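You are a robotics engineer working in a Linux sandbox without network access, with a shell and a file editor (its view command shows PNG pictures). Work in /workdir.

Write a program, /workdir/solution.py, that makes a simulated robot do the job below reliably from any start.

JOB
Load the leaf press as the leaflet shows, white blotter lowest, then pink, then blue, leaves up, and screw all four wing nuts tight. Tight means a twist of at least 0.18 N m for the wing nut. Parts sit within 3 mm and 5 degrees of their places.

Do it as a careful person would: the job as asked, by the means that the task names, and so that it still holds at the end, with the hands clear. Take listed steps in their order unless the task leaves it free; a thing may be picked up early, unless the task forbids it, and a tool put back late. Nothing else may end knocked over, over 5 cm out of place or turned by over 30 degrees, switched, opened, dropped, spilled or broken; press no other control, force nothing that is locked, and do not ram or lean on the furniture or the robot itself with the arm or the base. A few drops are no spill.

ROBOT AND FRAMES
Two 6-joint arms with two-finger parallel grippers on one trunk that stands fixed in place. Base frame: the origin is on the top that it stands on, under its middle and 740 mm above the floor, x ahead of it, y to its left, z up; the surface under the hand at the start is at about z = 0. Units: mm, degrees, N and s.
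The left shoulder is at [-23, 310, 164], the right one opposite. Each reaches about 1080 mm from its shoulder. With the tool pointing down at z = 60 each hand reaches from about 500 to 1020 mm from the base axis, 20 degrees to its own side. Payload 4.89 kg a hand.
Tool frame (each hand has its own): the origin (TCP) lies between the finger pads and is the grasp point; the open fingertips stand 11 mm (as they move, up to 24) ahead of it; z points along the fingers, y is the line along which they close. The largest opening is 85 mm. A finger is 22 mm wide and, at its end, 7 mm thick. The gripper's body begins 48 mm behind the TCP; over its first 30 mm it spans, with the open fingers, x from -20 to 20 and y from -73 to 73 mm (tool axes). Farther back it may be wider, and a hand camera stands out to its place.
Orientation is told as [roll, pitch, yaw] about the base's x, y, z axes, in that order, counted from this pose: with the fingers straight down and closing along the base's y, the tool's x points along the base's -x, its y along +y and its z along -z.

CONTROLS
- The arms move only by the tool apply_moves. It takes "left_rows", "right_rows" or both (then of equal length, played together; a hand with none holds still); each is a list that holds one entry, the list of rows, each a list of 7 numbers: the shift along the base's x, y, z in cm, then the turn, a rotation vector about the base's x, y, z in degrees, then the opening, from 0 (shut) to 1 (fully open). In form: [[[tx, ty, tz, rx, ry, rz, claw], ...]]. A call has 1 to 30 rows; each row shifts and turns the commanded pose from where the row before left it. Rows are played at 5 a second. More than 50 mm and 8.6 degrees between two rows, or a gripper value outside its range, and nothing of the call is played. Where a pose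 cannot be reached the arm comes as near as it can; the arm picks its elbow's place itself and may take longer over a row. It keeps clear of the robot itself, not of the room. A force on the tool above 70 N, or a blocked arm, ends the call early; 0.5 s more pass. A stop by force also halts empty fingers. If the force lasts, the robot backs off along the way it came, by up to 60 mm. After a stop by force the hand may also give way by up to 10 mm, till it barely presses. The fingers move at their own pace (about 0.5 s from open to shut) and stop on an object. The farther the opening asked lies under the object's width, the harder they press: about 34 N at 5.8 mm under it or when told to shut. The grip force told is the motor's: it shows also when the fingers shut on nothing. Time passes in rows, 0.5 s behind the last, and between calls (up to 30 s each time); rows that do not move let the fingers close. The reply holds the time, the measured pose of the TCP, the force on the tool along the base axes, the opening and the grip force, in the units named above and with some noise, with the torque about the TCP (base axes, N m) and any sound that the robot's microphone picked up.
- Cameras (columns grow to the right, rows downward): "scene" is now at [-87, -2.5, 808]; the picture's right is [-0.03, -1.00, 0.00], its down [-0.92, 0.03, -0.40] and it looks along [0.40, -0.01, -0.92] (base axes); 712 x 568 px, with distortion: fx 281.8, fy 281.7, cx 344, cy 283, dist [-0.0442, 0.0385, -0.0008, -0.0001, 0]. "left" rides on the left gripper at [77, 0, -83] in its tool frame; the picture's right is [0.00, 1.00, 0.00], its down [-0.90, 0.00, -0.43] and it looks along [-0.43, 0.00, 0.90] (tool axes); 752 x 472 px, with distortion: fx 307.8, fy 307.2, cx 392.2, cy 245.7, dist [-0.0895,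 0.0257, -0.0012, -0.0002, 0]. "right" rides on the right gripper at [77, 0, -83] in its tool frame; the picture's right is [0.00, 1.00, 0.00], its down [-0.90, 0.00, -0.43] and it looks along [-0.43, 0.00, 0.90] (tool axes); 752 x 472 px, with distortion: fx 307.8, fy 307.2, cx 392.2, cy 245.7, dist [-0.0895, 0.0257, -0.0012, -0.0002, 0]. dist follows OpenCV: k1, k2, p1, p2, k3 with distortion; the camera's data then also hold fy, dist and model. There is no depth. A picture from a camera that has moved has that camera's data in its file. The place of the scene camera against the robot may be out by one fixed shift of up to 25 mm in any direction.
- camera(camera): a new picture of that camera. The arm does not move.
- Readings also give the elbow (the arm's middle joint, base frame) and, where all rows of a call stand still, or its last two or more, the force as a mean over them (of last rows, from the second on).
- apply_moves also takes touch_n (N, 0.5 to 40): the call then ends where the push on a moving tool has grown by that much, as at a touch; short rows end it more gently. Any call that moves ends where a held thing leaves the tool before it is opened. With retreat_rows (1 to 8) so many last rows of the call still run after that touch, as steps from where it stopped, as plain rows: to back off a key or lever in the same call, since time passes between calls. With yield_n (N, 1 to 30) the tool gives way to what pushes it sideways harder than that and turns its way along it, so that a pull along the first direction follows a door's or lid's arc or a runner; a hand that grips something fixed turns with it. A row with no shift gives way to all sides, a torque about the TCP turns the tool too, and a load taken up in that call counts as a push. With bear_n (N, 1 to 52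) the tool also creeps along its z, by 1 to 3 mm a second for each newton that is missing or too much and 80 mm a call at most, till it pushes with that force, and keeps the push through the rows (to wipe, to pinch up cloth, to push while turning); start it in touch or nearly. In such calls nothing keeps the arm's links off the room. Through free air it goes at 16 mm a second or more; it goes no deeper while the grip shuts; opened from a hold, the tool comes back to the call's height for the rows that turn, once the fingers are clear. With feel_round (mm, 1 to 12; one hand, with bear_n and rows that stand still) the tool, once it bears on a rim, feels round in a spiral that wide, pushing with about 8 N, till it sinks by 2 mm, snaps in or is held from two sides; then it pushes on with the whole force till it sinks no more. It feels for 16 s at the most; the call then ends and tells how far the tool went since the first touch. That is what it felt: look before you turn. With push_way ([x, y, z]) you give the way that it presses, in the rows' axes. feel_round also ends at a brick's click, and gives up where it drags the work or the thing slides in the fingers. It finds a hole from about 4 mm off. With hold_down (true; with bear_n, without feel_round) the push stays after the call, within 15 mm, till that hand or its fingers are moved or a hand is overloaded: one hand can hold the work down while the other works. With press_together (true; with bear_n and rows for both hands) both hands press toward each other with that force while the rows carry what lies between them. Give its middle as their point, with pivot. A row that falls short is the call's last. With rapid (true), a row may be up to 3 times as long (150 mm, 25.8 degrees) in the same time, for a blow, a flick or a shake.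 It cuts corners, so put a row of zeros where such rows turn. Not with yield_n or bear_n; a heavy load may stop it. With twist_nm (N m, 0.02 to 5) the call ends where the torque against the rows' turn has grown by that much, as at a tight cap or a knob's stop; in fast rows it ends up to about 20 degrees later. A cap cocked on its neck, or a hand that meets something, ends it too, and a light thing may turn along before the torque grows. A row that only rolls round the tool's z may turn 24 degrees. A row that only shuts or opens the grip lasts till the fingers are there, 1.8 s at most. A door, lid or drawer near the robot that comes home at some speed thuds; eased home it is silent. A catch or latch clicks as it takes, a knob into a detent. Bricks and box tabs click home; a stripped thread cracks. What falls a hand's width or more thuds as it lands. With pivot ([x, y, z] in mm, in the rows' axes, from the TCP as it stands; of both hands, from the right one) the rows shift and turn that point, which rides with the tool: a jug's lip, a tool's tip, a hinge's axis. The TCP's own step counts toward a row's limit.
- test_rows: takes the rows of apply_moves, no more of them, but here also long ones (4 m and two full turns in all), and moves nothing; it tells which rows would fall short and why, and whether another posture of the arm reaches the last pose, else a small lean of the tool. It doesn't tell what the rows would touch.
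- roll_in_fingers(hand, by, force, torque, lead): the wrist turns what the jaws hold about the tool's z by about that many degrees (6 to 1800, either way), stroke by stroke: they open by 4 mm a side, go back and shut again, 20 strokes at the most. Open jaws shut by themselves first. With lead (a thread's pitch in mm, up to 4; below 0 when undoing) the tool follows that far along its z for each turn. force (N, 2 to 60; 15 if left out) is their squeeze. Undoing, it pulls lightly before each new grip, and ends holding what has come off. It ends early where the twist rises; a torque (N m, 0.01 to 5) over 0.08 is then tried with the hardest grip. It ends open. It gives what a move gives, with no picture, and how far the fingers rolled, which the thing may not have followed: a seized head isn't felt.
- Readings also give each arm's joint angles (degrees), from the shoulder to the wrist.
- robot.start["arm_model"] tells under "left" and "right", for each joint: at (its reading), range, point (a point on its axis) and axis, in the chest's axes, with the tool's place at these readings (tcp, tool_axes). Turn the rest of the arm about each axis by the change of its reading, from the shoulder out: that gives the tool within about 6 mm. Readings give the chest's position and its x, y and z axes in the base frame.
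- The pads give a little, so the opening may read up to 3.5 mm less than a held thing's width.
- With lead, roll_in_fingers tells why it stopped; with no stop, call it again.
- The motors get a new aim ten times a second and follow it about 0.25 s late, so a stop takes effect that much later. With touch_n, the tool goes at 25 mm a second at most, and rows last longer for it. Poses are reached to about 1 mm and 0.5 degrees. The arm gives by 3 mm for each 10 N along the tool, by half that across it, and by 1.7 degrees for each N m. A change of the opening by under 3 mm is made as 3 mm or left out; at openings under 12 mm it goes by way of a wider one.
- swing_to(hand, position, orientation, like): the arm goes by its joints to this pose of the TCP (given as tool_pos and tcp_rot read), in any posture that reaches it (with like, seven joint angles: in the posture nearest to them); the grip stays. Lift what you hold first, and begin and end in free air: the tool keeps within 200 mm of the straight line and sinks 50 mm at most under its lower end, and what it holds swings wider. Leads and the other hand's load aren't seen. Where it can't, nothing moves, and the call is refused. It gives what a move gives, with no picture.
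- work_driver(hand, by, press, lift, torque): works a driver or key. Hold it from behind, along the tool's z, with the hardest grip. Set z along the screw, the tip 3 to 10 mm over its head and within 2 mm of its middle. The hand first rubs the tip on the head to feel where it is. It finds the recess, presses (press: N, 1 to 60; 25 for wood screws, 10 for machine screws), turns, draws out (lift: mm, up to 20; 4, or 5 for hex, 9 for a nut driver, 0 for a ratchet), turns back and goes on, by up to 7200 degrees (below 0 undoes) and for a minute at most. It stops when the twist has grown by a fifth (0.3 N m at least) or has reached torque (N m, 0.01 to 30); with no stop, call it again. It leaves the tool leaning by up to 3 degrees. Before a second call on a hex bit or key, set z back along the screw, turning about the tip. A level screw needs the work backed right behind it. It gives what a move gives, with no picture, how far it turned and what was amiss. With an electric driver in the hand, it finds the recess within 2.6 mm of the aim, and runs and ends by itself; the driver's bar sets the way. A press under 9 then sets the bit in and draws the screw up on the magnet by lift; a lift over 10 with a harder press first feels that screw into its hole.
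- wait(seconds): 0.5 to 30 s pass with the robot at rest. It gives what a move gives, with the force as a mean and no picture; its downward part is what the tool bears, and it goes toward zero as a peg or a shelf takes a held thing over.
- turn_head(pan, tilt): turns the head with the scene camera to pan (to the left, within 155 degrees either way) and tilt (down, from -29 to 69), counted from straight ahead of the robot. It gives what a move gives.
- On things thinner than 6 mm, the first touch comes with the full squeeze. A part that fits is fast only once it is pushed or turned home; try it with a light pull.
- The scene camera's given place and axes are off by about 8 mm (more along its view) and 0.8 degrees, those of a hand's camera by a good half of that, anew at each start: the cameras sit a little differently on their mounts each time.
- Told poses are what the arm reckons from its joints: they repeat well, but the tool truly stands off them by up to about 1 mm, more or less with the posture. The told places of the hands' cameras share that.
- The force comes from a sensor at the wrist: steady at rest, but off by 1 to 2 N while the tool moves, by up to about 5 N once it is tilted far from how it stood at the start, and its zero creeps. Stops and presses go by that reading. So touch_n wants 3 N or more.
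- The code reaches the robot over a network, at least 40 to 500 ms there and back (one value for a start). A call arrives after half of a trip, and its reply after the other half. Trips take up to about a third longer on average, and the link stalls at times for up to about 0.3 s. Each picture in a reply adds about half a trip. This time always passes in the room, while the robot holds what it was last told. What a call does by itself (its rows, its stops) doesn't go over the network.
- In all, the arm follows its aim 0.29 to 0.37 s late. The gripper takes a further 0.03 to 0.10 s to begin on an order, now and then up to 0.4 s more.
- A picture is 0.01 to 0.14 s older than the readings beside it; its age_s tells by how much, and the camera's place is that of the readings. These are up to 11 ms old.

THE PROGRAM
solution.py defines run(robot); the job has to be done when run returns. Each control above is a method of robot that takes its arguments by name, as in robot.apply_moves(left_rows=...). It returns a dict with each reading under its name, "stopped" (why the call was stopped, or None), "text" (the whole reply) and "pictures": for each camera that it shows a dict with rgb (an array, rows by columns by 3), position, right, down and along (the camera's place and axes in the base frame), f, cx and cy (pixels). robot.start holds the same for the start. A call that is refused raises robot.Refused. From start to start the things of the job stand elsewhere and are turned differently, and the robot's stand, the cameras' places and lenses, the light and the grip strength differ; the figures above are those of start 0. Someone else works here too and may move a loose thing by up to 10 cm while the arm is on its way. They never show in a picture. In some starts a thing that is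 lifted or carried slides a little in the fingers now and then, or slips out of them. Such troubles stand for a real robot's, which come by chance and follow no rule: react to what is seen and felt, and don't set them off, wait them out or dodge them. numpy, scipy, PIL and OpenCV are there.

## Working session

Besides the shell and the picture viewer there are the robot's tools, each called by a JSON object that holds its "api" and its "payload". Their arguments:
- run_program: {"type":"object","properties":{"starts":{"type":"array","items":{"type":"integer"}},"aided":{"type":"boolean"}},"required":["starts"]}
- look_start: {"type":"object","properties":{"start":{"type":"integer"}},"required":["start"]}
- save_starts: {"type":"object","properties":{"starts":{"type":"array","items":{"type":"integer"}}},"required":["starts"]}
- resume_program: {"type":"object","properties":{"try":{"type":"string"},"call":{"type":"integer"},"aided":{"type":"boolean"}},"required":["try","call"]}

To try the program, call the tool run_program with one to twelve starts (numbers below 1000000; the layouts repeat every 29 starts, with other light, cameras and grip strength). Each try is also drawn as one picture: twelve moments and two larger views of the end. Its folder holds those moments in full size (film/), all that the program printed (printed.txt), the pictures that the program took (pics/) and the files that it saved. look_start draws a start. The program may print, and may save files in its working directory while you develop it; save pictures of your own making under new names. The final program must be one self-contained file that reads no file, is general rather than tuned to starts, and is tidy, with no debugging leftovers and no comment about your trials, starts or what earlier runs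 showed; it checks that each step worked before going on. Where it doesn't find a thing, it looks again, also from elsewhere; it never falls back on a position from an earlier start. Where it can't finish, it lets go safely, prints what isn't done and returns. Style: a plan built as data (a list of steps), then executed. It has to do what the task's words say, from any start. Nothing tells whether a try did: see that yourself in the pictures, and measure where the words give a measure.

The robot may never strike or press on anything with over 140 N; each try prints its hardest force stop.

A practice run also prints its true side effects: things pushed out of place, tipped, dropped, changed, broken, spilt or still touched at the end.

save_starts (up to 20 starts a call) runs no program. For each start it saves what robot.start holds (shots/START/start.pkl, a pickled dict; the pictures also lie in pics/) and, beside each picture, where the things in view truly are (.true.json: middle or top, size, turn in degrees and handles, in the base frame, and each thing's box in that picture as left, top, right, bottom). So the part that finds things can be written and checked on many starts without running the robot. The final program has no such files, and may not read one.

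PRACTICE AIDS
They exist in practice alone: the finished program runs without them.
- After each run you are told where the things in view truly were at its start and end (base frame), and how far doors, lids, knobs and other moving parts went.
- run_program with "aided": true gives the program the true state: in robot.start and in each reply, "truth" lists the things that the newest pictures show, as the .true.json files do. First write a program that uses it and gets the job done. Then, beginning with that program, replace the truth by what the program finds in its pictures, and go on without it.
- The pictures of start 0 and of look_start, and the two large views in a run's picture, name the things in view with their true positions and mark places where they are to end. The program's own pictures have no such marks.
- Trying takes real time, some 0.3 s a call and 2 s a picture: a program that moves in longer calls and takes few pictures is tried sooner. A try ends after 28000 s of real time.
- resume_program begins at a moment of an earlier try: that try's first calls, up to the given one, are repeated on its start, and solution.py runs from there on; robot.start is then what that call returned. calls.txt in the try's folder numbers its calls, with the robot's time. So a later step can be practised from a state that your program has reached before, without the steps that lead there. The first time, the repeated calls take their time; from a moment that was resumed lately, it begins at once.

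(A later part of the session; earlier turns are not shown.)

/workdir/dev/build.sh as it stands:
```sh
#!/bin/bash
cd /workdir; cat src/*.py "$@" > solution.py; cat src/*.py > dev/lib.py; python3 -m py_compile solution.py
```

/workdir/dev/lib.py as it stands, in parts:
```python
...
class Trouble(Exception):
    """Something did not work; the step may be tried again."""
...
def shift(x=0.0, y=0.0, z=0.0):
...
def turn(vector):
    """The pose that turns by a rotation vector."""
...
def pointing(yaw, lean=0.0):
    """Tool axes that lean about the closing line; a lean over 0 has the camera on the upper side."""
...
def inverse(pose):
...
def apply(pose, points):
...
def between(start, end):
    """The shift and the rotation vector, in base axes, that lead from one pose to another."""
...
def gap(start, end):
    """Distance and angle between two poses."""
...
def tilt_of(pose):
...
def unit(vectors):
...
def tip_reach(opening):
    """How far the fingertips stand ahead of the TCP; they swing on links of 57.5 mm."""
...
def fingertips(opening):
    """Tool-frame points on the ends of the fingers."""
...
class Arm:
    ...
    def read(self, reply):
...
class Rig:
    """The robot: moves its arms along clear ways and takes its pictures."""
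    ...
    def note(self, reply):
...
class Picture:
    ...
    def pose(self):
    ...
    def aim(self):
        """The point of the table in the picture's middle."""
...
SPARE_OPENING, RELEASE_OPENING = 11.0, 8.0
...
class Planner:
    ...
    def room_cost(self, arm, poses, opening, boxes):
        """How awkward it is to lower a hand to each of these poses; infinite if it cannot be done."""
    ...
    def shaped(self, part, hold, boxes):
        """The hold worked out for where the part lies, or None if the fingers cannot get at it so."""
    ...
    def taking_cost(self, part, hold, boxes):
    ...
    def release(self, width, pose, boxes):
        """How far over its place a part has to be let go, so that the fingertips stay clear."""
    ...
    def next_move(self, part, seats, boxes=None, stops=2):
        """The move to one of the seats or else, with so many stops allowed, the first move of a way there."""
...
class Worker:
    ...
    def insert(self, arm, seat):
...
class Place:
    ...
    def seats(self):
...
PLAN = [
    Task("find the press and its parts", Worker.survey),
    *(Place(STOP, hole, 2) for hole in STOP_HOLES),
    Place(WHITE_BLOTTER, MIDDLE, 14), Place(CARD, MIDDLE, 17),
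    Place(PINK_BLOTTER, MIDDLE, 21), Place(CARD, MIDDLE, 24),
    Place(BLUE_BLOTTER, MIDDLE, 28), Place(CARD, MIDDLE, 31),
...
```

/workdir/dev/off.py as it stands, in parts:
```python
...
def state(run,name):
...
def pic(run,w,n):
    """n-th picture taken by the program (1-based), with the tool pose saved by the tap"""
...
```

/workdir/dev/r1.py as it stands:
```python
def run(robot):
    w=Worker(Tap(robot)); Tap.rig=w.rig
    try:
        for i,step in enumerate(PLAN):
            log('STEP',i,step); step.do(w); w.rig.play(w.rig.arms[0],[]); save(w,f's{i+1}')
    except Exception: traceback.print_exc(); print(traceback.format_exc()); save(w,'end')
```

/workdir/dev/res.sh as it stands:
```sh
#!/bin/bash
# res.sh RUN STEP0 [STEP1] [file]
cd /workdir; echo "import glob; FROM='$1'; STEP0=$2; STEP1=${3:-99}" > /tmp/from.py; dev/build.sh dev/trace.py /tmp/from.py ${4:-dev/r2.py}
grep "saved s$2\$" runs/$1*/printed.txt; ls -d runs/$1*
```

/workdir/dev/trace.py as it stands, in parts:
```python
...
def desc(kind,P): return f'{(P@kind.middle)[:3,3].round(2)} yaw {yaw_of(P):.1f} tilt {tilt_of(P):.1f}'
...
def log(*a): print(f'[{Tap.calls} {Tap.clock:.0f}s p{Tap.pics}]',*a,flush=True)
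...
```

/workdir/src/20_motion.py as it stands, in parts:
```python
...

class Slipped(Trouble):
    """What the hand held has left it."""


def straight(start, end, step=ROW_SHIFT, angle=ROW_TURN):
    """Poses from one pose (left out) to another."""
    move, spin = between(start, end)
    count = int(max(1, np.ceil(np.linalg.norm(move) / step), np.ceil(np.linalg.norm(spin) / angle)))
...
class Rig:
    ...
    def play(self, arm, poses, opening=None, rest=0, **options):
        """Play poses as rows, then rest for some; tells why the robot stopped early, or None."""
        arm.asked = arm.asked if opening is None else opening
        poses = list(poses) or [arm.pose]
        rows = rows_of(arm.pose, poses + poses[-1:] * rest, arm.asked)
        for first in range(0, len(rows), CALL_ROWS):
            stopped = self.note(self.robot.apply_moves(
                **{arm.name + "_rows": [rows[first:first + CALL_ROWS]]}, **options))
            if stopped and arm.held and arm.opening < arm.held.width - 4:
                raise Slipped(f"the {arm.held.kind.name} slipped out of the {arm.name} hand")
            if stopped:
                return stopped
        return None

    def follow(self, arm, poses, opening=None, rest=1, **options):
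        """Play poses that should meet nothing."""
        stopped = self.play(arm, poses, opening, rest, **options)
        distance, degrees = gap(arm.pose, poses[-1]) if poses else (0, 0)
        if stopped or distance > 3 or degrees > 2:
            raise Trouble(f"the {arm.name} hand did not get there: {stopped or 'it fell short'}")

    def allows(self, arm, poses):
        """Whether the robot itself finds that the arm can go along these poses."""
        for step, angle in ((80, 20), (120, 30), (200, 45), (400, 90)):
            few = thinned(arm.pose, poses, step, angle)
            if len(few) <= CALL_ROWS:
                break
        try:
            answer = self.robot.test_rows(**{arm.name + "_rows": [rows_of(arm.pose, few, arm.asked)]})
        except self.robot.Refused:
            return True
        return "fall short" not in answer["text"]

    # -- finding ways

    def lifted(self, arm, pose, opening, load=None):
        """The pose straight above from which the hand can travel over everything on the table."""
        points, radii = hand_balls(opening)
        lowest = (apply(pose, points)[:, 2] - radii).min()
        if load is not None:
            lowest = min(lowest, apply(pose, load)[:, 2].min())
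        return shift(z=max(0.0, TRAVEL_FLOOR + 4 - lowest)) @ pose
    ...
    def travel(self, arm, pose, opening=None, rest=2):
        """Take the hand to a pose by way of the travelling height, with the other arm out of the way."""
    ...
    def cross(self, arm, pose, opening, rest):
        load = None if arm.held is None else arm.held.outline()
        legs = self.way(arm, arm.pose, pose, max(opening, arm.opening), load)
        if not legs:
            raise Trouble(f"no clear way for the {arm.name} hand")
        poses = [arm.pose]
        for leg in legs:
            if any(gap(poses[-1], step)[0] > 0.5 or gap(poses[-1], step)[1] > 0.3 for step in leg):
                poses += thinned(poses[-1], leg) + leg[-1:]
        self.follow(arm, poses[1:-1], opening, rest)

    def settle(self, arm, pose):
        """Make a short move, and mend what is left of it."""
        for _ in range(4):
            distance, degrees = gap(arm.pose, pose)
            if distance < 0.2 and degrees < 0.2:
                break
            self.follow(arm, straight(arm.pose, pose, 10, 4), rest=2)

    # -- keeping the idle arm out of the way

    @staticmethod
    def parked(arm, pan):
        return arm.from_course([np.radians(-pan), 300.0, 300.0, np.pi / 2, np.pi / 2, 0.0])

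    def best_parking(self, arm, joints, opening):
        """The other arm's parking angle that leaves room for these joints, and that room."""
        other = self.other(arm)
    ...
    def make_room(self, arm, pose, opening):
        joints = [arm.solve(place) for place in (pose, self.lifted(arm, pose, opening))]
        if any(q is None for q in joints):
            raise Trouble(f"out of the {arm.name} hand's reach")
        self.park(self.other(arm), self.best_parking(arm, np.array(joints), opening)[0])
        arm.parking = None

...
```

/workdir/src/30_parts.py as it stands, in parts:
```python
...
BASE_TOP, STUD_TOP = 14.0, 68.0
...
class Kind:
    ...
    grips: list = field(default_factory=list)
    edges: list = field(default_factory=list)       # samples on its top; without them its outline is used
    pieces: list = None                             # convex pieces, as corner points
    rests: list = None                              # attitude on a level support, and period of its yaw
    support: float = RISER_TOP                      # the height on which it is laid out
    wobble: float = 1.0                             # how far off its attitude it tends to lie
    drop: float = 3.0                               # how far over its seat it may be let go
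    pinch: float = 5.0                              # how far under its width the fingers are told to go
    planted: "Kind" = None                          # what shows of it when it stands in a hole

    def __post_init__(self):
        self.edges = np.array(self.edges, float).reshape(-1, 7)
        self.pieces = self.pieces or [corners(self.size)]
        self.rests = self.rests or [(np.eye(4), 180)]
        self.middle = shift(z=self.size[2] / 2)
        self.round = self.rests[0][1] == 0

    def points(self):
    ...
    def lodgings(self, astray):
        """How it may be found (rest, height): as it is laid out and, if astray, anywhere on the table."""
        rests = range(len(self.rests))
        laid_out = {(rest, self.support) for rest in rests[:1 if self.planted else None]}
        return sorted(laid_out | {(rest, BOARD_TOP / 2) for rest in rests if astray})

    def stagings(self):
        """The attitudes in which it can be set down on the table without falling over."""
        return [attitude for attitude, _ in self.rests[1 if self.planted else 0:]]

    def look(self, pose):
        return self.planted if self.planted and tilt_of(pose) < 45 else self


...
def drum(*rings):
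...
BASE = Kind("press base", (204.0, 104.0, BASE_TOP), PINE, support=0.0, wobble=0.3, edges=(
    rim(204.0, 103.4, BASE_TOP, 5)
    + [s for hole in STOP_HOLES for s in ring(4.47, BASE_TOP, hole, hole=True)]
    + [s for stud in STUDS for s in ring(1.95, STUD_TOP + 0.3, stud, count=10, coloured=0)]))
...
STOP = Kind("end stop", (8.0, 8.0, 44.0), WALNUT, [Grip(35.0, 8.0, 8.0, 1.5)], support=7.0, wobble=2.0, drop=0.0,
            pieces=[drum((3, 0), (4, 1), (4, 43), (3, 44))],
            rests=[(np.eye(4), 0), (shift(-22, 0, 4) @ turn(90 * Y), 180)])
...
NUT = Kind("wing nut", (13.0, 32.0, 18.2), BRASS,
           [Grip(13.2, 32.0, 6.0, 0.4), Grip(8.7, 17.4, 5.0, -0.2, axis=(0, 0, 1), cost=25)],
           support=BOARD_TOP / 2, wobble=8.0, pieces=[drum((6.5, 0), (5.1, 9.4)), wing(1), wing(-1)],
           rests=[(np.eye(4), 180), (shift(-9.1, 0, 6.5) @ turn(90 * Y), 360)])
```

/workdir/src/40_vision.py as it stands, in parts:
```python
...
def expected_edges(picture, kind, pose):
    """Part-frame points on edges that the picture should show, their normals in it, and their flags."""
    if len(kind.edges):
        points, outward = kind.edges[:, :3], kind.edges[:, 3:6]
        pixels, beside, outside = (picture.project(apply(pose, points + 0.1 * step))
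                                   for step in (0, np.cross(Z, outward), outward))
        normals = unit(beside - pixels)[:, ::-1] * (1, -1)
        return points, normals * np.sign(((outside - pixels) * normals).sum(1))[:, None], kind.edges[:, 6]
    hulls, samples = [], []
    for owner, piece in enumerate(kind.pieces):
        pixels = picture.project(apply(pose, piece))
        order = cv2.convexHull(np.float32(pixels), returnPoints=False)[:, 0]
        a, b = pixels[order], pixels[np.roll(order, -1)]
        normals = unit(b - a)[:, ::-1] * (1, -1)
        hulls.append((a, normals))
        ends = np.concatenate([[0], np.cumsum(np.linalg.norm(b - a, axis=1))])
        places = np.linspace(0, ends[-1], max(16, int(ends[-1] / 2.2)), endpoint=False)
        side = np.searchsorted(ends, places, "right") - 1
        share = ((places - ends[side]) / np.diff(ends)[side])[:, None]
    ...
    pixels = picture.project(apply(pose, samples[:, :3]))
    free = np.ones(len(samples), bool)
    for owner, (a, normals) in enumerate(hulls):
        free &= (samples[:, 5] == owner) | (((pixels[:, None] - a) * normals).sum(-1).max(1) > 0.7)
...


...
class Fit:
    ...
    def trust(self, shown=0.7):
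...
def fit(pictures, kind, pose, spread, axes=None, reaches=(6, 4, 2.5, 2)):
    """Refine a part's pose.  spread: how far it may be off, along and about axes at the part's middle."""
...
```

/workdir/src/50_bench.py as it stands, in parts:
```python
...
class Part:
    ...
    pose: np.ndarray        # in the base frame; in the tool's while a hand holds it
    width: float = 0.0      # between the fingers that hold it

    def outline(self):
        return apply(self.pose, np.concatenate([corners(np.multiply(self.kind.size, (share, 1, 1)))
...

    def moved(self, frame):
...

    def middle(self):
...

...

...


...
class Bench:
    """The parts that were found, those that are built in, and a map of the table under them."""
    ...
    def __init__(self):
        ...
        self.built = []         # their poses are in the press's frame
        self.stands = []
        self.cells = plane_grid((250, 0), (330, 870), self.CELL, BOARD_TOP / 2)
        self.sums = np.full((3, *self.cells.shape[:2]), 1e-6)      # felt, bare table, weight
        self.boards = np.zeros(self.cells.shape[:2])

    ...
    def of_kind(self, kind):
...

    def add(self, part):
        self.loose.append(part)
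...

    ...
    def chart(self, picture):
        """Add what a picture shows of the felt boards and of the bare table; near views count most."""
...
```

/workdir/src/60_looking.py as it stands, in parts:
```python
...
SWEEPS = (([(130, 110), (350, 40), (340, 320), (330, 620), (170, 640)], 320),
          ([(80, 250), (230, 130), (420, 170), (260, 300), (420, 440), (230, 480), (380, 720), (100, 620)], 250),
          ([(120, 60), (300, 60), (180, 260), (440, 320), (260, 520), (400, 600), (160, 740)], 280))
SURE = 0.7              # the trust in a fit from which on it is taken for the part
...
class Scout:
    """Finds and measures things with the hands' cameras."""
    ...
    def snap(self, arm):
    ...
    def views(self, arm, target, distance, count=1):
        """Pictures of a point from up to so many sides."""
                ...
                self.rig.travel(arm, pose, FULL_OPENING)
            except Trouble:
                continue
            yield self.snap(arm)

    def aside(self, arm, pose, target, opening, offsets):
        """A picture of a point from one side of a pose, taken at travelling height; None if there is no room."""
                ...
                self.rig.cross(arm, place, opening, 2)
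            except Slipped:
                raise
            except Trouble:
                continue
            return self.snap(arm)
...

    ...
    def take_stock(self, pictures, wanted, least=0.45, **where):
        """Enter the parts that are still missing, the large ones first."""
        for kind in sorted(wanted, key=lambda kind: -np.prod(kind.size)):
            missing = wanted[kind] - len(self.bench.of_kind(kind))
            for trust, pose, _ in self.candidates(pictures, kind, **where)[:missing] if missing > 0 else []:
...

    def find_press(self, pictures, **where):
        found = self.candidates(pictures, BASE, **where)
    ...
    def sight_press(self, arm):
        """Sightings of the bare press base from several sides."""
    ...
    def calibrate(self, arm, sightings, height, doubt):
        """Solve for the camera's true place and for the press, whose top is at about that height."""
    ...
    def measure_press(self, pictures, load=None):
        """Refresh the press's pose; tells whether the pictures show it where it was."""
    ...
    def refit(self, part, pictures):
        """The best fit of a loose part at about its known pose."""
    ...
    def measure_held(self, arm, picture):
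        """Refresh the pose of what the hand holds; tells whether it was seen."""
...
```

{"api": "run_program", "payload": {"starts": [0]}}

```text
start 0: the program ran to its end; ended at 59 s after 50 calls; force stops 0; side effects: none; picture: runs/017_start0/film.png
truly, at the start (base frame, mm): leaf press base middle [257.0, -84.0, 34.0], turned 55.0 degrees; end stop middle [259.0, 133.0, 29.0], turned -94.0 degrees; ivy blotter middle [422.0, 144.0, 16.0], turned -4.0 degrees; drying card middle [425.0, -458.0, 16.0], turned 0.0 degrees; fern blotter middle [434.0, 319.0, 16.0], turned -4.0 degrees; drying card middle [425.0, -282.0, 16.0], turned 0.0 degrees; willow blotter middle [428.0, 232.0, 16.0], turned -4.0 degrees; drying card middle [425.0, -370.0, 16.0], turned 0.0 degrees; pressing plate middle [289.0, 284.0, 19.0], turned -94.0 degrees; clamp batten middle [294.0, -280.0, 12.0], turned -112.0 degrees; clamp batten middle [90.0, -274.0, 6.0], turned 136.0 degrees; wide washer middle [226.0, 351.0, 15.0], turned -94.0 degrees; wide washer middle [223.0, 301.0, 15.0], turned -94.0 degrees; wide washer middle [219.0, 252.0, 15.0], turned -94.0 degrees; wide washer middle [215.0, 202.0, 15.0], turned -94.0 degrees; wing nut middle [314.0, -425.0, 13.0], turned -143.0 degrees
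truly, at the end (base frame, mm): leaf press base middle [257.0, -84.0, 34.0], turned 55.0 degrees; end stop middle [259.0, 133.0, 29.0], turned -94.0 degrees; ivy blotter middle [422.0, 144.0, 16.0], turned -4.0 degrees; drying card middle [425.0, -458.0, 16.0], turned 0.0 degrees; fern blotter middle [434.0, 319.0, 16.0], turned -4.0 degrees; drying card middle [425.0, -282.0, 16.0], turned 0.0 degrees; willow blotter middle [428.0, 232.0, 16.0], turned -4.0 degrees; drying card middle [425.0, -370.0, 16.0], turned 0.0 degrees; pressing plate middle [289.0, 284.0, 19.0], turned -94.0 degrees; clamp batten middle [294.0, -280.0, 12.0], turned -112.0 degrees; clamp batten middle [90.0, -274.0, 6.0], turned 136.0 degrees; wide washer middle [226.0, 351.0, 15.0], turned -94.0 degrees; wide washer middle [223.0, 301.0, 15.0], turned -94.0 degrees; wide washer middle [219.0, 252.0, 15.0], turned -94.0 degrees; wide washer middle [215.0, 202.0, 15.0], turned -94.0 degrees; wing nut middle [219.0, -429.0, 13.0], turned 88.0 degrees
5 0.  ] [472.3, -56.4, 259.9] [0.0, 0.0, 0.0]
l xyz [1.5 0. ] [472.3, -56.4, 259.9] [0.0, 0.0, 0.0]
l xyz [1.75 0.  ] [472.7, -55.9, 259.1] [0.0, 0.0, 0.0]
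l xyz [2. 0.] [472.7, -55.9, 259.1] [0.0, 0.0, 0.0]
l xyz [2.25 0.  ] [472.7, -55.9, 259.1] [0.0, 0.0, 0.0]
l xyz [2. 0.] [472.7, -55.9, 259.1] [0.0, 0.0, 0.0]
l xyz [1.75 0.  ] [472.7, -55.9, 259.1] [0.0, 0.0, 0.0]
l xyz [1.5 0. ] [472.7, -55.9, 259.1] [0.0, 0.0, 0.0]
l xyz [1.25 0.  ] [472.7, -55.9, 259.1] [0.0, 0.0, 0.0]
l xyz [1. 0.] [472.2, -56.8, 259.9] [0.0, 0.0, 0.0]
l rot [0.   0.12] [472.2, -56.8, 259.9] [0.0, 0.0, 0.0]
l rot [0.   0.24] [472.2, -56.8, 259.9] [0.0, 0.0, 0.0]
l rot [0.   0.36] [472.3, -56.9, 259.8] [0.4, 0.4, 0.3]
l rot [0.   0.48] [472.3, -56.9, 259.9] [0.4, 0.4, 0.3]
l rot [0.  0.6] [472.3, -56.9, 259.8] [0.4, 0.4, 0.3]
l rot [0.   0.72] [472.6, -57.0, 259.7] [0.8, 0.7, 0.8]
l rot [0.   0.84] [472.6, -57.0, 259.8] [0.8, 0.7, 0.8]
l rot [0.   0.96] [472.6, -57.0, 259.8] [0.8, 0.7, 0.8]
l rot [0.   1.08] [472.5, -56.8, 259.5] [1.2, 1.1, 1.2]
l rot [0.   0.96] [472.5, -56.8, 259.6] [1.2, 1.1, 1.2]
l rot [0.   0.84] [472.6, -56.8, 259.6] [0.7, 1.1, 0.7]
l rot [0.   0.72] [472.5, -56.8, 259.6] [0.7, 0.6, 0.7]
l rot [0.  0.6] [472.4, -56.8, 259.6] [0.7, 0.6, 0.7]
l rot [0.   0.48] [472.4, -56.8, 259.6] [0.7, 0.6, 0.7]
r xyz [0.25 0.  ] [446.7, -537.6, 253.1] [0.0, 0.0, 0.0]
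r xyz [0.5 0. ] [446.7, -537.6, 253.1] [0.0, 0.0, 0.0]
r xyz [0.75 0.  ] [447.4, -536.7, 252.3] [0.0, 0.0, 0.0]
r xyz [1. 0.] [447.4, -536.7, 252.3] [0.0, 0.0, 0.0]
r xyz [1.25 0.  ] [447.4, -536.7, 252.3] [0.0, 0.0, 0.0]
r xyz [1.5 0. ] [447.4, -536.7, 252.3] [0.0, 0.0, 0.0]
r rot [0.   0.12] [447.4, -536.7, 252.3] [0.0, 0.0, 0.0]
r rot [0.   0.24] [447.4, -536.7, 252.3] [0.0, 0.0, 0.0]
r rot [0.   0.36] [447.8, -535.9, 252.4] [0.3, 0.3, 0.4]
r rot [0.   0.48] [447.7, -535.9, 252.4] [0.3, 0.3, 0.4]
r rot [0.  0.6] [447.7, -535.9, 252.4] [0.3, 0.3, 0.4]
r rot [0.   0.72] [447.9, -536.8, 252.3] [0.8, 0.7, 0.8]
[300.4, 101.0, 151.0] [-0.5, 29.8, 59.8] [-15.98  26.77  58.52]
[300.4, 101.0, 151.0] [-0.5, 29.8, 59.8] [-15.98  26.77  58.52]
[300.3, 101.1, 151.0] [-0.5, 29.8, 60.4] [-16.14  26.71  59.11]
[300.3, 101.1, 151.0] [-0.5, 29.8, 60.3] [-16.11  26.72  59.01]
[300.3, 101.1, 151.0] [-0.5, 29.8, 60.3] [-16.11  26.72  59.01]
[300.3, 101.1, 151.0] [-0.5, 29.8, 60.3] [-16.11  26.72  59.01]
[300.3, 101.1, 151.0] [-0.5, 29.8, 60.8] [-16.24  26.67  59.5 ]
[300.3, 101.1, 151.0] [-0.5, 29.8, 60.8] [-16.24  26.67  59.5 ]
```

```bash
cd /workdir && head -30 runs/017*/printed.txt
```

```text
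l xyz [0.25 0.  ] [471.2, -57.2, 260.6] [0.0, 0.0, 0.0]
l xyz [0.5 0. ] [471.2, -57.2, 260.6] [0.0, 0.0, 0.0]
l xyz [0.75 0.  ] [472.3, -56.4, 259.9] [0.0, 0.0, 0.0]
l xyz [1. 0.] [472.3, -56.4, 259.9] [0.0, 0.0, 0.0]
l xyz [1.25 0.  ] [472.3, -56.4, 259.9] [0.0, 0.0, 0.0]
l xyz [1.5 0. ] [472.3, -56.4, 259.9] [0.0, 0.0, 0.0]
l xyz [1.75 0.  ] [472.7, -55.9, 259.1] [0.0, 0.0, 0.0]
l xyz [2. 0.] [472.7, -55.9, 259.1] [0.0, 0.0, 0.0]
l xyz [2.25 0.  ] [472.7, -55.9, 259.1] [0.0, 0.0, 0.0]
l xyz [2. 0.] [472.7, -55.9, 259.1] [0.0, 0.0, 0.0]
l xyz [1.75 0.  ] [472.7, -55.9, 259.1] [0.0, 0.0, 0.0]
l xyz [1.5 0. ] [472.7, -55.9, 259.1] [0.0, 0.0, 0.0]
l xyz [1.25 0.  ] [472.7, -55.9, 259.1] [0.0, 0.0, 0.0]
l xyz [1. 0.] [472.2, -56.8, 259.9] [0.0, 0.0, 0.0]
l rot [0.   0.12] [472.2, -56.8, 259.9] [0.0, 0.0, 0.0]
l rot [0.   0.24] [472.2, -56.8, 259.9] [0.0, 0.0, 0.0]
l rot [0.   0.36] [472.3, -56.9, 259.8] [0.4, 0.4, 0.3]
l rot [0.   0.48] [472.3, -56.9, 259.9] [0.4, 0.4, 0.3]
l rot [0.  0.6] [472.3, -56.9, 259.8] [0.4, 0.4, 0.3]
l rot [0.   0.72] [472.6, -57.0, 259.7] [0.8, 0.7, 0.8]
l rot [0.   0.84] [472.6, -57.0, 259.8] [0.8, 0.7, 0.8]
l rot [0.   0.96] [472.6, -57.0, 259.8] [0.8, 0.7, 0.8]
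l rot [0.   1.08] [472.5, -56.8, 259.5] [1.2, 1.1, 1.2]
l rot [0.   0.96] [472.5, -56.8, 259.6] [1.2, 1.1, 1.2]
l rot [0.   0.84] [472.6, -56.8, 259.6] [0.7, 1.1, 0.7]
l rot [0.   0.72] [472.5, -56.8, 259.6] [0.7, 0.6, 0.7]
l rot [0.  0.6] [472.4, -56.8, 259.6] [0.7, 0.6, 0.7]
l rot [0.   0.48] [472.4, -56.8, 259.6] [0.7, 0.6, 0.7]
r xyz [0.25 0.  ] [446.7, -537.6, 253.1] [0.0, 0.0, 0.0]
r xyz [0.5 0. ] [446.7, -537.6, 253.1] [0.0, 0.0, 0.0]
```

```bash
cd /workdir && cat > dev/x1.py <<'E'
def run(robot):
    rig=Rig(robot); arm=rig.arms[0]; rng=np.random.default_rng(0); aim=arm.pose.copy(); D=[]
    for k in range(90):
        if k<30: d=np.r_[rng.uniform(-12,12,3),0,0,0]
        elif k<60: d=np.r_[rng.uniform(-12,12,3),rng.uniform(-3,3,3)]
        else: d=np.r_[0,0,rng.uniform(-8,8),0,0,0]
        n=1+k%3
        new=turn(d[3:])@aim; new[:3,3]=aim[:3,3]+d[:3]; aim=new
        row=[float(v) for v in np.r_[d[:3]/10,d[3:]]/n]+[1]
        rig.note(robot.apply_moves(left_rows=[[row]*n+[[0]*6+[1]]]))
        D.append((aim,arm.pose,d,arm.joints))
    pickle.dump(D,open('d.pkl','wb'))
E
dev/build.sh dev/trace.py dev/x1.py
```

```text
(no output)
```

{"api": "run_program", "payload": {"starts": [0]}}

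```text
start 0: the program ran to its end; ended at 116 s after 90 calls; force stops 0; side effects: none; picture: runs/018_start0/film.png
truly, at the start (base frame, mm): leaf press base middle [257.0, -84.0, 34.0], turned 55.0 degrees; end stop middle [259.0, 133.0, 29.0], turned -94.0 degrees; ivy blotter middle [422.0, 144.0, 16.0], turned -4.0 degrees; drying card middle [425.0, -458.0, 16.0], turned 0.0 degrees; fern blotter middle [434.0, 319.0, 16.0], turned -4.0 degrees; drying card middle [425.0, -282.0, 16.0], turned 0.0 degrees; willow blotter middle [428.0, 232.0, 16.0], turned -4.0 degrees; drying card middle [425.0, -370.0, 16.0], turned 0.0 degrees; pressing plate middle [289.0, 284.0, 19.0], turned -94.0 degrees; clamp batten middle [294.0, -280.0, 12.0], turned -112.0 degrees; clamp batten middle [90.0, -274.0, 6.0], turned 136.0 degrees; wide washer middle [226.0, 351.0, 15.0], turned -94.0 degrees; wide washer middle [223.0, 301.0, 15.0], turned -94.0 degrees; wide washer middle [219.0, 252.0, 15.0], turned -94.0 degrees; wide washer middle [215.0, 202.0, 15.0], turned -94.0 degrees; wing nut middle [314.0, -425.0, 13.0], turned -143.0 degrees
truly, at the end (base frame, mm): leaf press base middle [257.0, -84.0, 34.0], turned 55.0 degrees; end stop middle [259.0, 133.0, 29.0], turned -94.0 degrees; ivy blotter middle [422.0, 144.0, 16.0], turned -4.0 degrees; drying card middle [425.0, -458.0, 16.0], turned 0.0 degrees; fern blotter middle [434.0, 319.0, 16.0], turned -4.0 degrees; drying card middle [425.0, -282.0, 16.0], turned 0.0 degrees; willow blotter middle [428.0, 232.0, 16.0], turned -4.0 degrees; drying card middle [425.0, -370.0, 16.0], turned 0.0 degrees; pressing plate middle [289.0, 284.0, 19.0], turned -94.0 degrees; clamp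 batten middle [294.0, -280.0, 12.0], turned -112.0 degrees; clamp batten middle [90.0, -274.0, 6.0], turned 136.0 degrees; wide washer middle [226.0, 351.0, 15.0], turned -94.0 degrees; wide washer middle [223.0, 301.0, 15.0], turned -94.0 degrees; wide washer middle [219.0, 252.0, 15.0], turned -94.0 degrees; wide washer middle [215.0, 202.0, 15.0], turned -94.0 degrees; wing nut middle [314.0, -425.0, 13.0], turned -143.0 degrees
```

```bash
cd /workdir && cat > /tmp/a.py <<'E'
import sys; sys.path.insert(0,'/workdir/dev')
from off import *
D=pickle.load(open(glob.glob('runs/018*/d.pkl')[0],'rb'))
for k in list(range(0,14))+list(range(30,44))+list(range(60,74)):
    a,m,d,q=D[k]; e=between(a,m); print(k,a[:3,3],m[:3,3],e[0],between(pointing(0),a)[1],between(pointing(0),m)[1])
for r in (slice(0,30),slice(30,60),slice(60,90)):
    E=np.array([np.r_[between(a,m)] for a,m,d,q in D[r]]); print(E.mean(0),E.std(0),np.abs(E).max(0))
E
python3 /tmp/a.py
```

```text
0 [474.49 -62.73 249.58] [474.2 -62.6 249.7] [-0.29  0.13  0.12] [0. 0. 0.] [0. 0. 0.]
1 [462.88 -55.21 259.49] [462.9 -55.2 259.6] [0.02 0.01 0.11] [0. 0. 0.] [0. 0. 0.]
2 [465.44 -49.7  260.54] [466.1 -49.9 260.3] [ 0.66 -0.2  -0.24] [0. 0. 0.] [0. 0. 0.]
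3 [475.88 -42.12 248.6 ] [476.  -42.  248.8] [0.12 0.12 0.2 ] [0. 0. 0.] [0. 0. 0.]
4 [484.46 -53.31 254.11] [484.3 -53.2 254.4] [-0.16  0.11  0.29] [0. 0. 0.] [0. 0. 0.]
5 [476.68 -44.6  255.11] [477.3 -44.5 255.2] [0.62 0.1  0.09] [0. 0. 0.] [0. 0. 0.]
6 [471.87 -46.45 243.79] [471.8 -46.8 243.8] [-0.07 -0.35  0.01] [0. 0. 0.] [0. 0. 0.]
7 [462.85 -42.36 247.32] [463.3 -42.5 247.4] [ 0.45 -0.14  0.08] [0. 0. 0.] [0. 0. 0.]
8 [465.62 -45.15 259.25] [466.1 -45.6 259.6] [ 0.48 -0.45  0.35] [0. 0. 0.] [0. 0. 0.]
9 [477.16 -40.7  262.87] [477.3 -40.9 263.3] [ 0.14 -0.2   0.43] [0. 0. 0.] [0. 0. 0.]
10 [481.69 -43.36 254.11] [482.  -43.5 254.5] [ 0.31 -0.14  0.39] [0. 0. 0.] [0. 0. 0.]
11 [487.   -42.75 249.55] [487.3 -42.6 250.2] [0.3  0.15 0.65] [0. 0. 0.] [0. 0. 0.]
12 [486.66 -33.4  259.97] [486.7 -33.6 260.3] [ 0.04 -0.2   0.33] [0. 0. 0.] [0. 0. 0.]
13 [483.25 -31.69 255.7 ] [483.2 -31.5 256.1] [-0.05  0.19  0.4 ] [0. 0. 0.] [0. 0. 0.]
30 [490.84 -17.17 265.56] [491.4 -17.5 265.8] [ 0.56 -0.33  0.24] [2.18 2.89 2.74] [2.13 2.85 2.65]
31 [482.41  -5.82 274.92] [482.8  -5.6 274.6] [ 0.39  0.22 -0.32] [4.15 2.69 1.19] [4.17 2.74 1.1 ]
32 [489.66   4.34 269.31] [490.    4.3 269.4] [ 0.34 -0.04  0.09] [4.32 2.44 3.79] [4.13 2.24 3.72]
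33 [478.63   9.91 272.06] [479.3   9.8 272.2] [ 0.67 -0.11  0.14] [1.6  3.73 0.78] [1.67 3.81 0.74]
34 [484.82  10.22 282.35] [484.9  10.  282.1] [ 0.08 -0.22 -0.25] [-0.91  5.76 -1.93] [-0.9   5.82 -1.95]
35 [481.08   8.54 293.54] [481.8   8.7 293.5] [ 0.72  0.16 -0.04] [-0.43  4.33 -3.47] [-0.37  4.31 -3.48]
36 [490.4    1.96 284.53] [490.8   1.4 284.2] [ 0.4  -0.56 -0.33] [-1.73  4.81 -3.2 ] [-1.87  4.85 -3.01]
37 [497.83   3.41 279.45] [498.2   3.5 279.7] [0.37 0.09 0.25] [-2.34  6.69 -2.43] [-2.35  6.46 -2.56]
38 [508.85   0.28 280.71] [509.2   0.7 280.3] [ 0.35  0.42 -0.41] [-1.69  8.83 -4.48] [-1.93  8.89 -4.51]
39 [506.61  10.12 269.75] [507.4  10.  270. ] [ 0.79 -0.12  0.25] [ 0.1   8.37 -2.36] [ 0.06  8.3  -2.19]
40 [494.85   6.88 259.63] [495.8   6.9 259.1] [ 0.95  0.02 -0.53] [ 0.96  7.03 -1.08] [ 1.06  7.29 -1.06]
41 [505.5   -2.08 268.39] [506.4  -2.3 268.1] [ 0.9  -0.22 -0.29] [-1.65  6.29 -1.66] [-1.7   6.23 -1.8 ]
42 [505.23   9.36 275.01] [506.6   9.5 275. ] [ 1.37  0.14 -0.01] [-2.89  4.86  0.44] [-2.9   4.7   0.22]
43 [514.38   9.62 271.27] [515.2   9.4 271.2] [ 0.82 -0.22 -0.07] [ 0.15  3.79 -1.37] [-0.06  3.8  -1.2 ]
60 [538.61  32.24 301.08] [539.   31.4 300.6] [ 0.39 -0.84 -0.48] [ 4.17  8.03 -8.37] [ 4.38  7.91 -8.55]
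61 [538.61  32.24 306.71] [538.7  31.4 306.1] [ 0.09 -0.84 -0.61] [ 4.17  8.03 -8.37] [ 4.38  7.91 -8.55]
62 [538.61  32.24 300.94] [539.4  31.3 300.3] [ 0.79 -0.94 -0.64] [ 4.17  8.03 -8.37] [ 4.38  7.91 -8.55]
63 [538.61  32.24 304.2 ] [539.3  31.4 303.3] [ 0.69 -0.84 -0.9 ] [ 4.17  8.03 -8.37] [ 4.38  7.91 -8.55]
64 [538.61  32.24 309.34] [539.3  31.4 308.7] [ 0.69 -0.84 -0.64] [ 4.17  8.03 -8.37] [ 4.38  7.91 -8.55]
65 [538.61  32.24 317.04] [539.4  31.2 316.7] [ 0.79 -1.04 -0.34] [ 4.17  8.03 -8.37] [ 4.38  7.91 -8.55]
66 [538.61  32.24 322.54] [539.4  31.2 321.8] [ 0.79 -1.04 -0.74] [ 4.17  8.03 -8.37] [ 4.38  7.91 -8.55]
67 [538.61  32.24 321.33] [539.4  31.4 320.6] [ 0.79 -0.84 -0.73] [ 4.17  8.03 -8.37] [ 4.38  7.91 -8.55]
68 [538.61  32.24 329.01] [539.2  31.6 328.3] [ 0.59 -0.64 -0.71] [ 4.17  8.03 -8.37] [ 4.38  7.91 -8.55]
69 [538.61  32.24 336.59] [539.5  31.4 335.8] [ 0.89 -0.84 -0.79] [ 4.17  8.03 -8.37] [ 4.38  7.91 -8.55]
70 [538.61  32.24 336.65] [539.5  31.4 335.8] [ 0.89 -0.84 -0.85] [ 4.17  8.03 -8.37] [ 4.38  7.91 -8.55]
71 [538.61  32.24 340.7 ] [539.4  31.4 340.7] [ 0.79 -0.84 -0.  ] [ 4.17  8.03 -8.37] [ 4.38  7.91 -8.55]
72 [538.61  32.24 347.32] [539.4  31.4 347. ] [ 0.79 -0.84 -0.32] [ 4.17  8.03 -8.37] [ 4.38  7.91 -8.55]
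73 [538.61  32.24 346.94] [539.4  31.4 346.9] [ 0.79 -0.84 -0.04] [ 4.17  8.03 -8.37] [ 4.38  7.91 -8.55]
[ 0.31 -0.01  0.17  0.    0.    0.  ] [0.34 0.26 0.28 0.   0.   0.  ] [1.06 0.67 0.88 0.   0.   0.  ]
[ 0.69 -0.21 -0.34 -0.04 -0.01 -0.05] [0.29 0.31 0.35 0.12 0.11 0.11] [1.37 0.88 1.1  0.25 0.26 0.21]
[ 0.72 -0.74 -0.5   0.19 -0.13 -0.2 ] [0.18 0.15 0.26 0.   0.   0.  ] [1.09 1.04 0.96 0.19 0.13 0.2 ]
```

```bash
cd /workdir
python3 - <<'E'
p='/workdir/src/20_motion.py'; s=open(p).read()
old=s[s.index("    def settle(self"):s.index("    # -- keeping the idle")]
new='''    def settle(self, arm, pose):
        """Mend what is left of a move.  The arm goes in steps of 1 mm and half a degree, so by whole steps."""
        for _ in range(3):
            move, spin = (size * np.rint(left / size) * (np.abs(left) > 0.62 * size)
                          for left, size in zip(between(arm.pose, pose), (1.0, 0.5)))
            if not move.any() and not spin.any():
                break
            goal = turn(spin) @ arm.pose
            goal[:3, 3] = arm.pose[:3, 3] + move
            self.follow(arm, straight(arm.pose, goal, 10, 4))

'''
s=s.replace(old,new)
old=s[s.index("    def allows(self"):s.index("    # -- finding ways")]
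s=s.replace(old,'')
s=s.replace('''            if stopped and arm.held and arm.opening < arm.held.width - 4:
''','''            if stopped: log('stopped:', stopped[:150], arm.opening, arm.squeeze)
            if arm.held and arm.opening < arm.held.width - 2.5:
''')
s=s.replace('''class Slipped(Trouble):
    """What the hand held has left it."""
''','''class Slipped(Trouble):
    """What the hand held has left it."""


class OutOfReach(Trouble):
    """The arm cannot get to a pose."""
''')
s=s.replace('''        if stopped or distance > 3 or degrees > 2:
            raise Trouble(f"the {arm.name} hand did not get there: {stopped or 'it fell short'}")''','''        if stopped:
            raise Trouble(f"the {arm.name} hand was {stopped}")
        if distance > 3 or degrees > 2:
            raise OutOfReach(f"the {arm.name} hand fell short")''')
s=s.replace('raise Trouble(f"no clear way','raise OutOfReach(f"no clear way').replace('raise Trouble(f"out of the','raise OutOfReach(f"out of the')
open(p,'w').write(s)

p='/workdir/src/30_parts.py'; s=open(p).read()
s=s.replace('''    planted: "Kind" = None                          # what shows of it when it stands in a hole
''','''    sunk: float = 0.0                               # how much of it may be hidden while it stands
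''')
s=s.replace("self.rests[1 if self.planted else 0:]","self.rests[1 if self.sunk else 0:]").replace("rests[:1 if self.planted else None]","rests[:1 if self.sunk else None]")
s=s.replace("        return self.planted if self.planted and tilt_of(pose) < 45 else self\n",'''        """The kind as it shows in this pose, unless it is held."""
        if not self.sunk or tilt_of(pose) > 45:
            return self
        return replace(self, pieces=[np.maximum(piece, (-99, -99, self.sunk)) for piece in self.pieces], open_below=True)
''')
s=s.replace('''    sunk: float = 0.0 ''','''    open_below: bool = False                        # its outline has no lower end
    sunk: float = 0.0 ''')
import re
s=re.sub(r"STOP.planted = .*\n","",s)
s=s.replace("pieces=[drum((3, 0), (4, 1), (4, 43), (3, 44))],","pieces=[drum((3, 0), (4, 1), (4, 43), (3, 44))], sunk=14.0,")
open(p,'w').write(s)

p='/workdir/src/40_vision.py'; s=open(p).read()
s=s.replace("    free = np.ones(len(samples), bool)\n","    free = samples[:, 2] > (kind.sunk + 4 if kind.open_below else -1)\n")
open(p,'w').write(s)

p='/workdir/src/60_looking.py'; s=open(p).read()
s=s.replace('''            except Trouble:
                continue
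            yield''','''            except OutOfReach:
                continue
            yield''').replace('''            except Slipped:
                raise
            except Trouble:
''','''            except OutOfReach:
''')
s=s.replace("missing = wanted[kind] - len(self.bench.of_kind(kind))","missing = wanted[kind] - self.bench.count(kind)")
s=s.replace('''    def find_press(self''','''    def looks_round(self, place):
        """Sets of pictures of the table round a place, from ever more sides."""
        arms = sorted(self.rig.arms, key=lambda arm: np.linalg.norm(arm.pose[:3, 3] - place))
        for distance, count in ((270, 1), (230, 3)):
            for arm in arms:
                for picture in self.views(arm, place, distance, count):
                    self.bench.chart(picture)
                    yield picture

    def search(self, kind, number, place):
        """Look for the parts of a kind that are missing: round a place, if one is given, then everywhere."""
        def complete(pictures, **where):
            self.take_stock(pictures, {kind: number}, astray=True, **where)
            return self.bench.count(kind) >= number
        if place is not None and any(complete([picture], least=SURE, middle=place, reach=170)
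                                     for picture in self.looks_round(place)):
            return
        for sweep in SWEEPS[1:] + SWEEPS[:1]:
            if self.bench.of_kind(kind) or complete(self.sweep(*sweep)):
                return

    def find_press(self''')
open(p,'w').write(s)
p='/workdir/src/50_bench.py'; s=open(p).read()
s=s.replace('''    def add(self, part):''','''    def count(self, kind):
        return sum(part.kind is kind for part in self.loose + self.built)

    def lose(self, part):
        """Strike off a part that is not where it was."""
        self.loose = [other for other in self.loose if other is not part]
        self.missed[part.kind] = part.middle() * (1, 1, 0) + (0, 0, 10)

    def add(self, part):''').replace('''        self.stands = []
''','''        self.stands = []
        self.missed = {}        # where a part of a kind was last seen before it went missing
''')
open(p,'w').write(s)
E
cat > src/70_skills.py <<'E'

# ------------------------------------------------------------------------------------ skills

ATTEMPTS = 8            # at one step of the plan


class Worker:
    """Carries out the steps of the plan."""

    def __init__(self, robot):
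        self.rig, self.bench = Rig(robot), Bench()
        self.planner, self.scout = Planner(self.rig, self.bench), Scout(self.rig, self.bench)
        self.wanted = Counter(step.kind for step in PLAN if isinstance(step, Place))

    def lower(self, arm, height, step, touch):
        """Lower the tool to a height in short rows, unless it meets something; tells how much is left."""
        goal = shift(z=height - arm.pose[2, 3]) @ arm.pose
        stopped = self.rig.play(arm, straight(arm.pose, goal, step), rest=1, touch_n=touch)
        log('lower', arm.name, (arm.pose[:3, 3] - goal[:3, 3]).round(2), arm.force, bool(stopped))
        if not stopped and gap(arm.pose, goal)[0] > 2.5:
            raise OutOfReach(f"the {arm.name} hand fell short")
        return arm.pose[2, 3] - height

    def rise(self, arm, height, step=5.0):
        self.rig.follow(arm, straight(arm.pose, shift(z=height) @ arm.pose, step), rest=0)

    def grip(self, arm, opening):
        self.rig.play(arm, [], opening, rest=1)

    # -- getting to know the table

    def survey(self):
        rig, bench, scout = self.rig, self.bench, self.scout
        pictures = scout.sweep(*SWEEPS[0])
        scout.find_press(pictures)
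        for arm in sorted(rig.arms, key=lambda arm: arm.parking is not None):
            sightings = scout.sight_press(arm)
            scout.calibrate(arm, sightings, BASE_TOP, 1.0)
            log('eye', arm.name, *[v.round(2) for v in between(np.eye(4), arm.eye)], desc(BASE, bench.press.pose))
            scout.calibrate(arm, sightings, self.feel_press(arm), 0.02)
            log('eye', arm.name, *[v.round(2) for v in between(np.eye(4), arm.eye)], desc(BASE, bench.press.pose))
        for picture in pictures:
            bench.chart(picture)
        scout.take_stock(pictures, self.wanted)
        log('found', {kind.name: bench.count(kind) - n for kind, n in self.wanted.items() if bench.count(kind) != n})

    def feel_press(self, arm):
        """The height of the press base's top, as the fingertips feel it."""
        opening, boxes = 12.0, self.bench.boxes()
        poses = [self.bench.press.pose @ shift(z=BASE_TOP + 3 + tip_reach(opening)) @ pointing(yaw) for yaw in (0, 180)]
        pose = min(poses, key=lambda pose: self.planner.room_cost(arm, [pose], opening, boxes))
        self.rig.travel(arm, shift(z=12) @ pose, opening)
        if self.lower(arm, pose[2, 3], 5, 4) > 1.5 or self.lower(arm, pose[2, 3] - 8, 0.6, 4) < 1.5:
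            raise Trouble("the press base is not at the height that the pictures show")
        height = arm.pose[2, 3] - tip_reach(arm.opening)
        log('felt', height, arm.force, arm.opening)
        self.rise(arm, 10)
        return height

    # -- taking a part

    def choose(self, step):
        """A loose part for the step, and its next move."""
        bench, kind = self.bench, step.kind
        if kind in bench.missed or not bench.of_kind(kind):
            self.scout.search(kind, self.wanted[kind], bench.missed.pop(kind, None))
        for part in sorted(bench.of_kind(kind), key=lambda part: (not part.staged, gap(part.pose, bench.press.pose)[0])):
            move = self.planner.next_move(part, step.seats())
            if move:
                log('move', desc(kind, part.pose), move.hold.arm.name, move.hold.lean, move.hold.grounded, move.seated)
                return part, move
        raise Trouble(f"no {kind.name} was found that a hand can take")

    def measured(self, part, hold, pictures):
        """Measure the part in the pictures; gives the hold for where it really lies."""
        result = self.scout.refit(part, pictures)
        log('seen', len(pictures), desc(part.kind, result.pose), 'q %.2f s %.2f c %.2f' % (result.quality, result.shown, result.colour))
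        if result.trust(0.5) < 0.55:
            self.bench.lose(part)
            raise Trouble(f"the {part.kind.name} is not where it was")
        part.pose = result.pose
        boxes = self.bench.boxes(part)
        hold = self.planner.shaped(part, hold, boxes)
        if hold is None or self.planner.taking_cost(part, hold, boxes) == np.inf:
            raise Trouble(f"the {part.kind.name} has to be taken another way")
        return hold

    def approach(self, part, hold):
        """Bring the open hand over a part, looking at it on the way and from there."""
        arm, scout = hold.arm, self.scout
        opening = hold.grip.width + SPARE_OPENING
        picture = (scout.aside(arm, part.pose @ hold.tool, part.middle(), opening, ((60, 60), (0, 70)))
                   or next(scout.views(arm, part.middle(), 200), None))
        if picture is None:
            raise OutOfReach(f"the {arm.name} camera has no view of the {part.kind.name}")
        pose = part.pose @ self.measured(part, hold, [picture]).tool
        tips = apply(pose, fingertips(opening))[:, 2].min()
        self.rig.travel(arm, shift(z=max(part.outline()[:, 2].max() + 12, 30) - tips) @ pose, opening)
        return self.measured(part, hold, [picture, scout.snap(arm)])

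    def pick(self, part, hold):
        arm, width = hold.arm, hold.grip.width
        hold = self.approach(part, hold)
        pose = part.pose @ hold.tool
        self.rig.settle(arm, shift(z=arm.pose[2, 3] - pose[2, 3]) @ pose)
        if self.lower(arm, pose[2, 3], 4, 5) > 2:
            raise Trouble(f"the fingers met something beside the {part.kind.name}")
        self.grip(arm, width - part.kind.pinch)
        log('gripped', arm.opening, arm.squeeze, arm.force, (arm.pose[:3, 3] - pose[:3, 3]).round(2))
        if arm.squeeze < 8 or arm.opening > width + 1.5:
            self.grip(arm, width + SPARE_OPENING)
            raise Trouble(f"the fingers did not close on the {part.kind.name}")
        arm.held = Part(part.kind, centred(inverse(arm.pose) @ part.pose, hold.grip), arm.opening)
        self.bench.loose.remove(part)
        self.rise(arm, 16, 4)

    # -- putting it down

    def let_go(self, arm):
        part, arm.held = arm.held, None
        self.grip(arm, part.width + RELEASE_OPENING)
        self.rise(arm, 12, 4)

    def set_down(self, arm, target):
        rig, part = self.rig, arm.held
        rig.travel(arm, shift(z=15) @ target @ inverse(part.pose))
        self.scout.measure_held(arm, self.scout.snap(arm))
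        pose = target @ inverse(part.pose)
        rig.settle(arm, shift(z=15) @ pose)
        self.lower(arm, pose[2, 3] + (self.planner.release(part.width, pose, self.bench.boxes()) or -1.5), 1.2, 3)
        self.let_go(arm)
        self.bench.loose.append(Part(part.kind, target, staged=True))

    def line_up(self, arm, seat, entry):
        """Bring the held part over its seat, a little above the height where it enters; gives the tool's last pose."""
        rig, bench, scout, part = self.rig, self.bench, self.scout, arm.held

        def goal():
            return bench.press.pose @ seat @ inverse(part.pose)
        side = 95 if part.kind.size[1] > 40 else 60
        picture = scout.aside(arm, goal(), bench.press.middle(), arm.asked, ((0, side), (40, side)))
        if picture is None or not scout.measure_press([picture], part):
            raise Trouble("press not seen")
        if not scout.measure_held(arm, picture):
            raise Trouble("held part not seen")
        over = shift(z=entry + 5 - seat[2, 3])
        rig.travel(arm, over @ goal())
        second = scout.snap(arm)
        scout.measure_held(arm, second)
        scout.measure_press([picture, second], part)
        rig.settle(arm, over @ goal())
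        log('lined', *[v.round(2) for v in between(over @ goal(), arm.pose)])
        return goal()

    def insert(self, arm, seat):
        part = arm.held
        pose = self.line_up(arm, seat, BASE_TOP if part.kind is STOP else STUD_TOP)
        drop = self.planner.release(part.width, pose, self.bench.boxes())
        log('drop', drop)
        if part.kind is NUT:
            return self.screw_on(arm, pose)
        self.lower(arm, pose[2, 3] + (drop or -4), 2, 4)
        if arm.pose[2, 3] > pose[2, 3] + drop + 5:
            raise KeyError("stuck")
        self.let_go(arm)
        self.bench.built.append(Part(part.kind, seat))
        self.rise(arm, 40, 20)
        picture = self.scout.snap(arm)
        result = fit([picture], part.kind.look(seat), self.bench.press.pose @ seat, (2, 2, 3, 2, 2, 2))
        log('placed', desc(part.kind, inverse(self.bench.press.pose) @ result.pose), 'q %.2f s %.2f c %.2f' % (result.quality, result.shown, result.colour))

    def screw_on(self, arm, pose):
        raise KeyError("nut")

    def recover(self, trouble):
        """Get the hands free and clear after something went wrong."""
        for arm in self.rig.arms:
            if arm.held and isinstance(trouble, Slipped):
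                self.bench.lose(arm.held.moved(arm.pose))
                arm.held = None
            if arm.held:
                raise KeyError("held")

    def place(self, step):
        troubles = 0
        while troubles < ATTEMPTS:
            try:
                part, move = self.choose(step)
                self.pick(part, move.hold)
                if move.seated:
                    return self.insert(move.hold.arm, move.target)
                self.set_down(move.hold.arm, move.target)
            except Trouble as trouble:
                log(f"{step}: {trouble}")
                troubles += 1
                self.recover(trouble)
        raise Trouble("it did not work")


def centred(pose, grip):
    """A part's pose in the tool once the fingers have closed on it: in their middle, and square to them."""
    axis = pose[:3, :3] @ grip.axis
    point = apply(pose, grip.height * Z)
    aligned = np.sign(axis[1]) * Y
    if np.allclose(grip.axis, Y) and abs(axis[1]) < 0.97:      # a round part, gripped at some other angle
        up = pose[:3, 2]
        axis, aligned = up, unit(up * (1, 0, 1))
    return shift(*point * (1, 0, 1)) @ turn(np.degrees(np.cross(axis, aligned))) @ shift(*-point) @ pose
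E
python3 - <<'E'
p='/workdir/src/50_bench.py'; s=open(p).read()
s=s.replace('''    width: float = 0.0      # between the fingers that hold it
''','''    width: float = 0.0      # between the fingers that hold it
    staged: bool = False    # set down on its way to the press
''')
open(p,'w').write(s)
p='/workdir/src/70_skills.py'; s=open(p).read()
old=s[s.index("def centred("):]
new='''def centred(kind, pose, grip):
    """A part's pose in the tool once the fingers have closed on it: in their middle, and square to them."""
    axis = pose[:3, :3] @ (Z if kind.round else grip.axis)
    aligned = unit(axis * ((1, 0, 1) if kind.round else (0, 1, 0)))
    point = apply(pose, grip.height * Z)
    return shift(*point * (1, 0, 1)) @ turn(np.degrees(np.cross(axis, aligned))) @ shift(*-point) @ pose
'''
s=s.replace(old,new).replace("centred(inverse(arm.pose)","centred(part.kind, inverse(arm.pose)")
open(p,'w').write(s)
E
dev/res.sh 013 1
```

```text
[58 170s p20] saved s1
runs/013_start0
```

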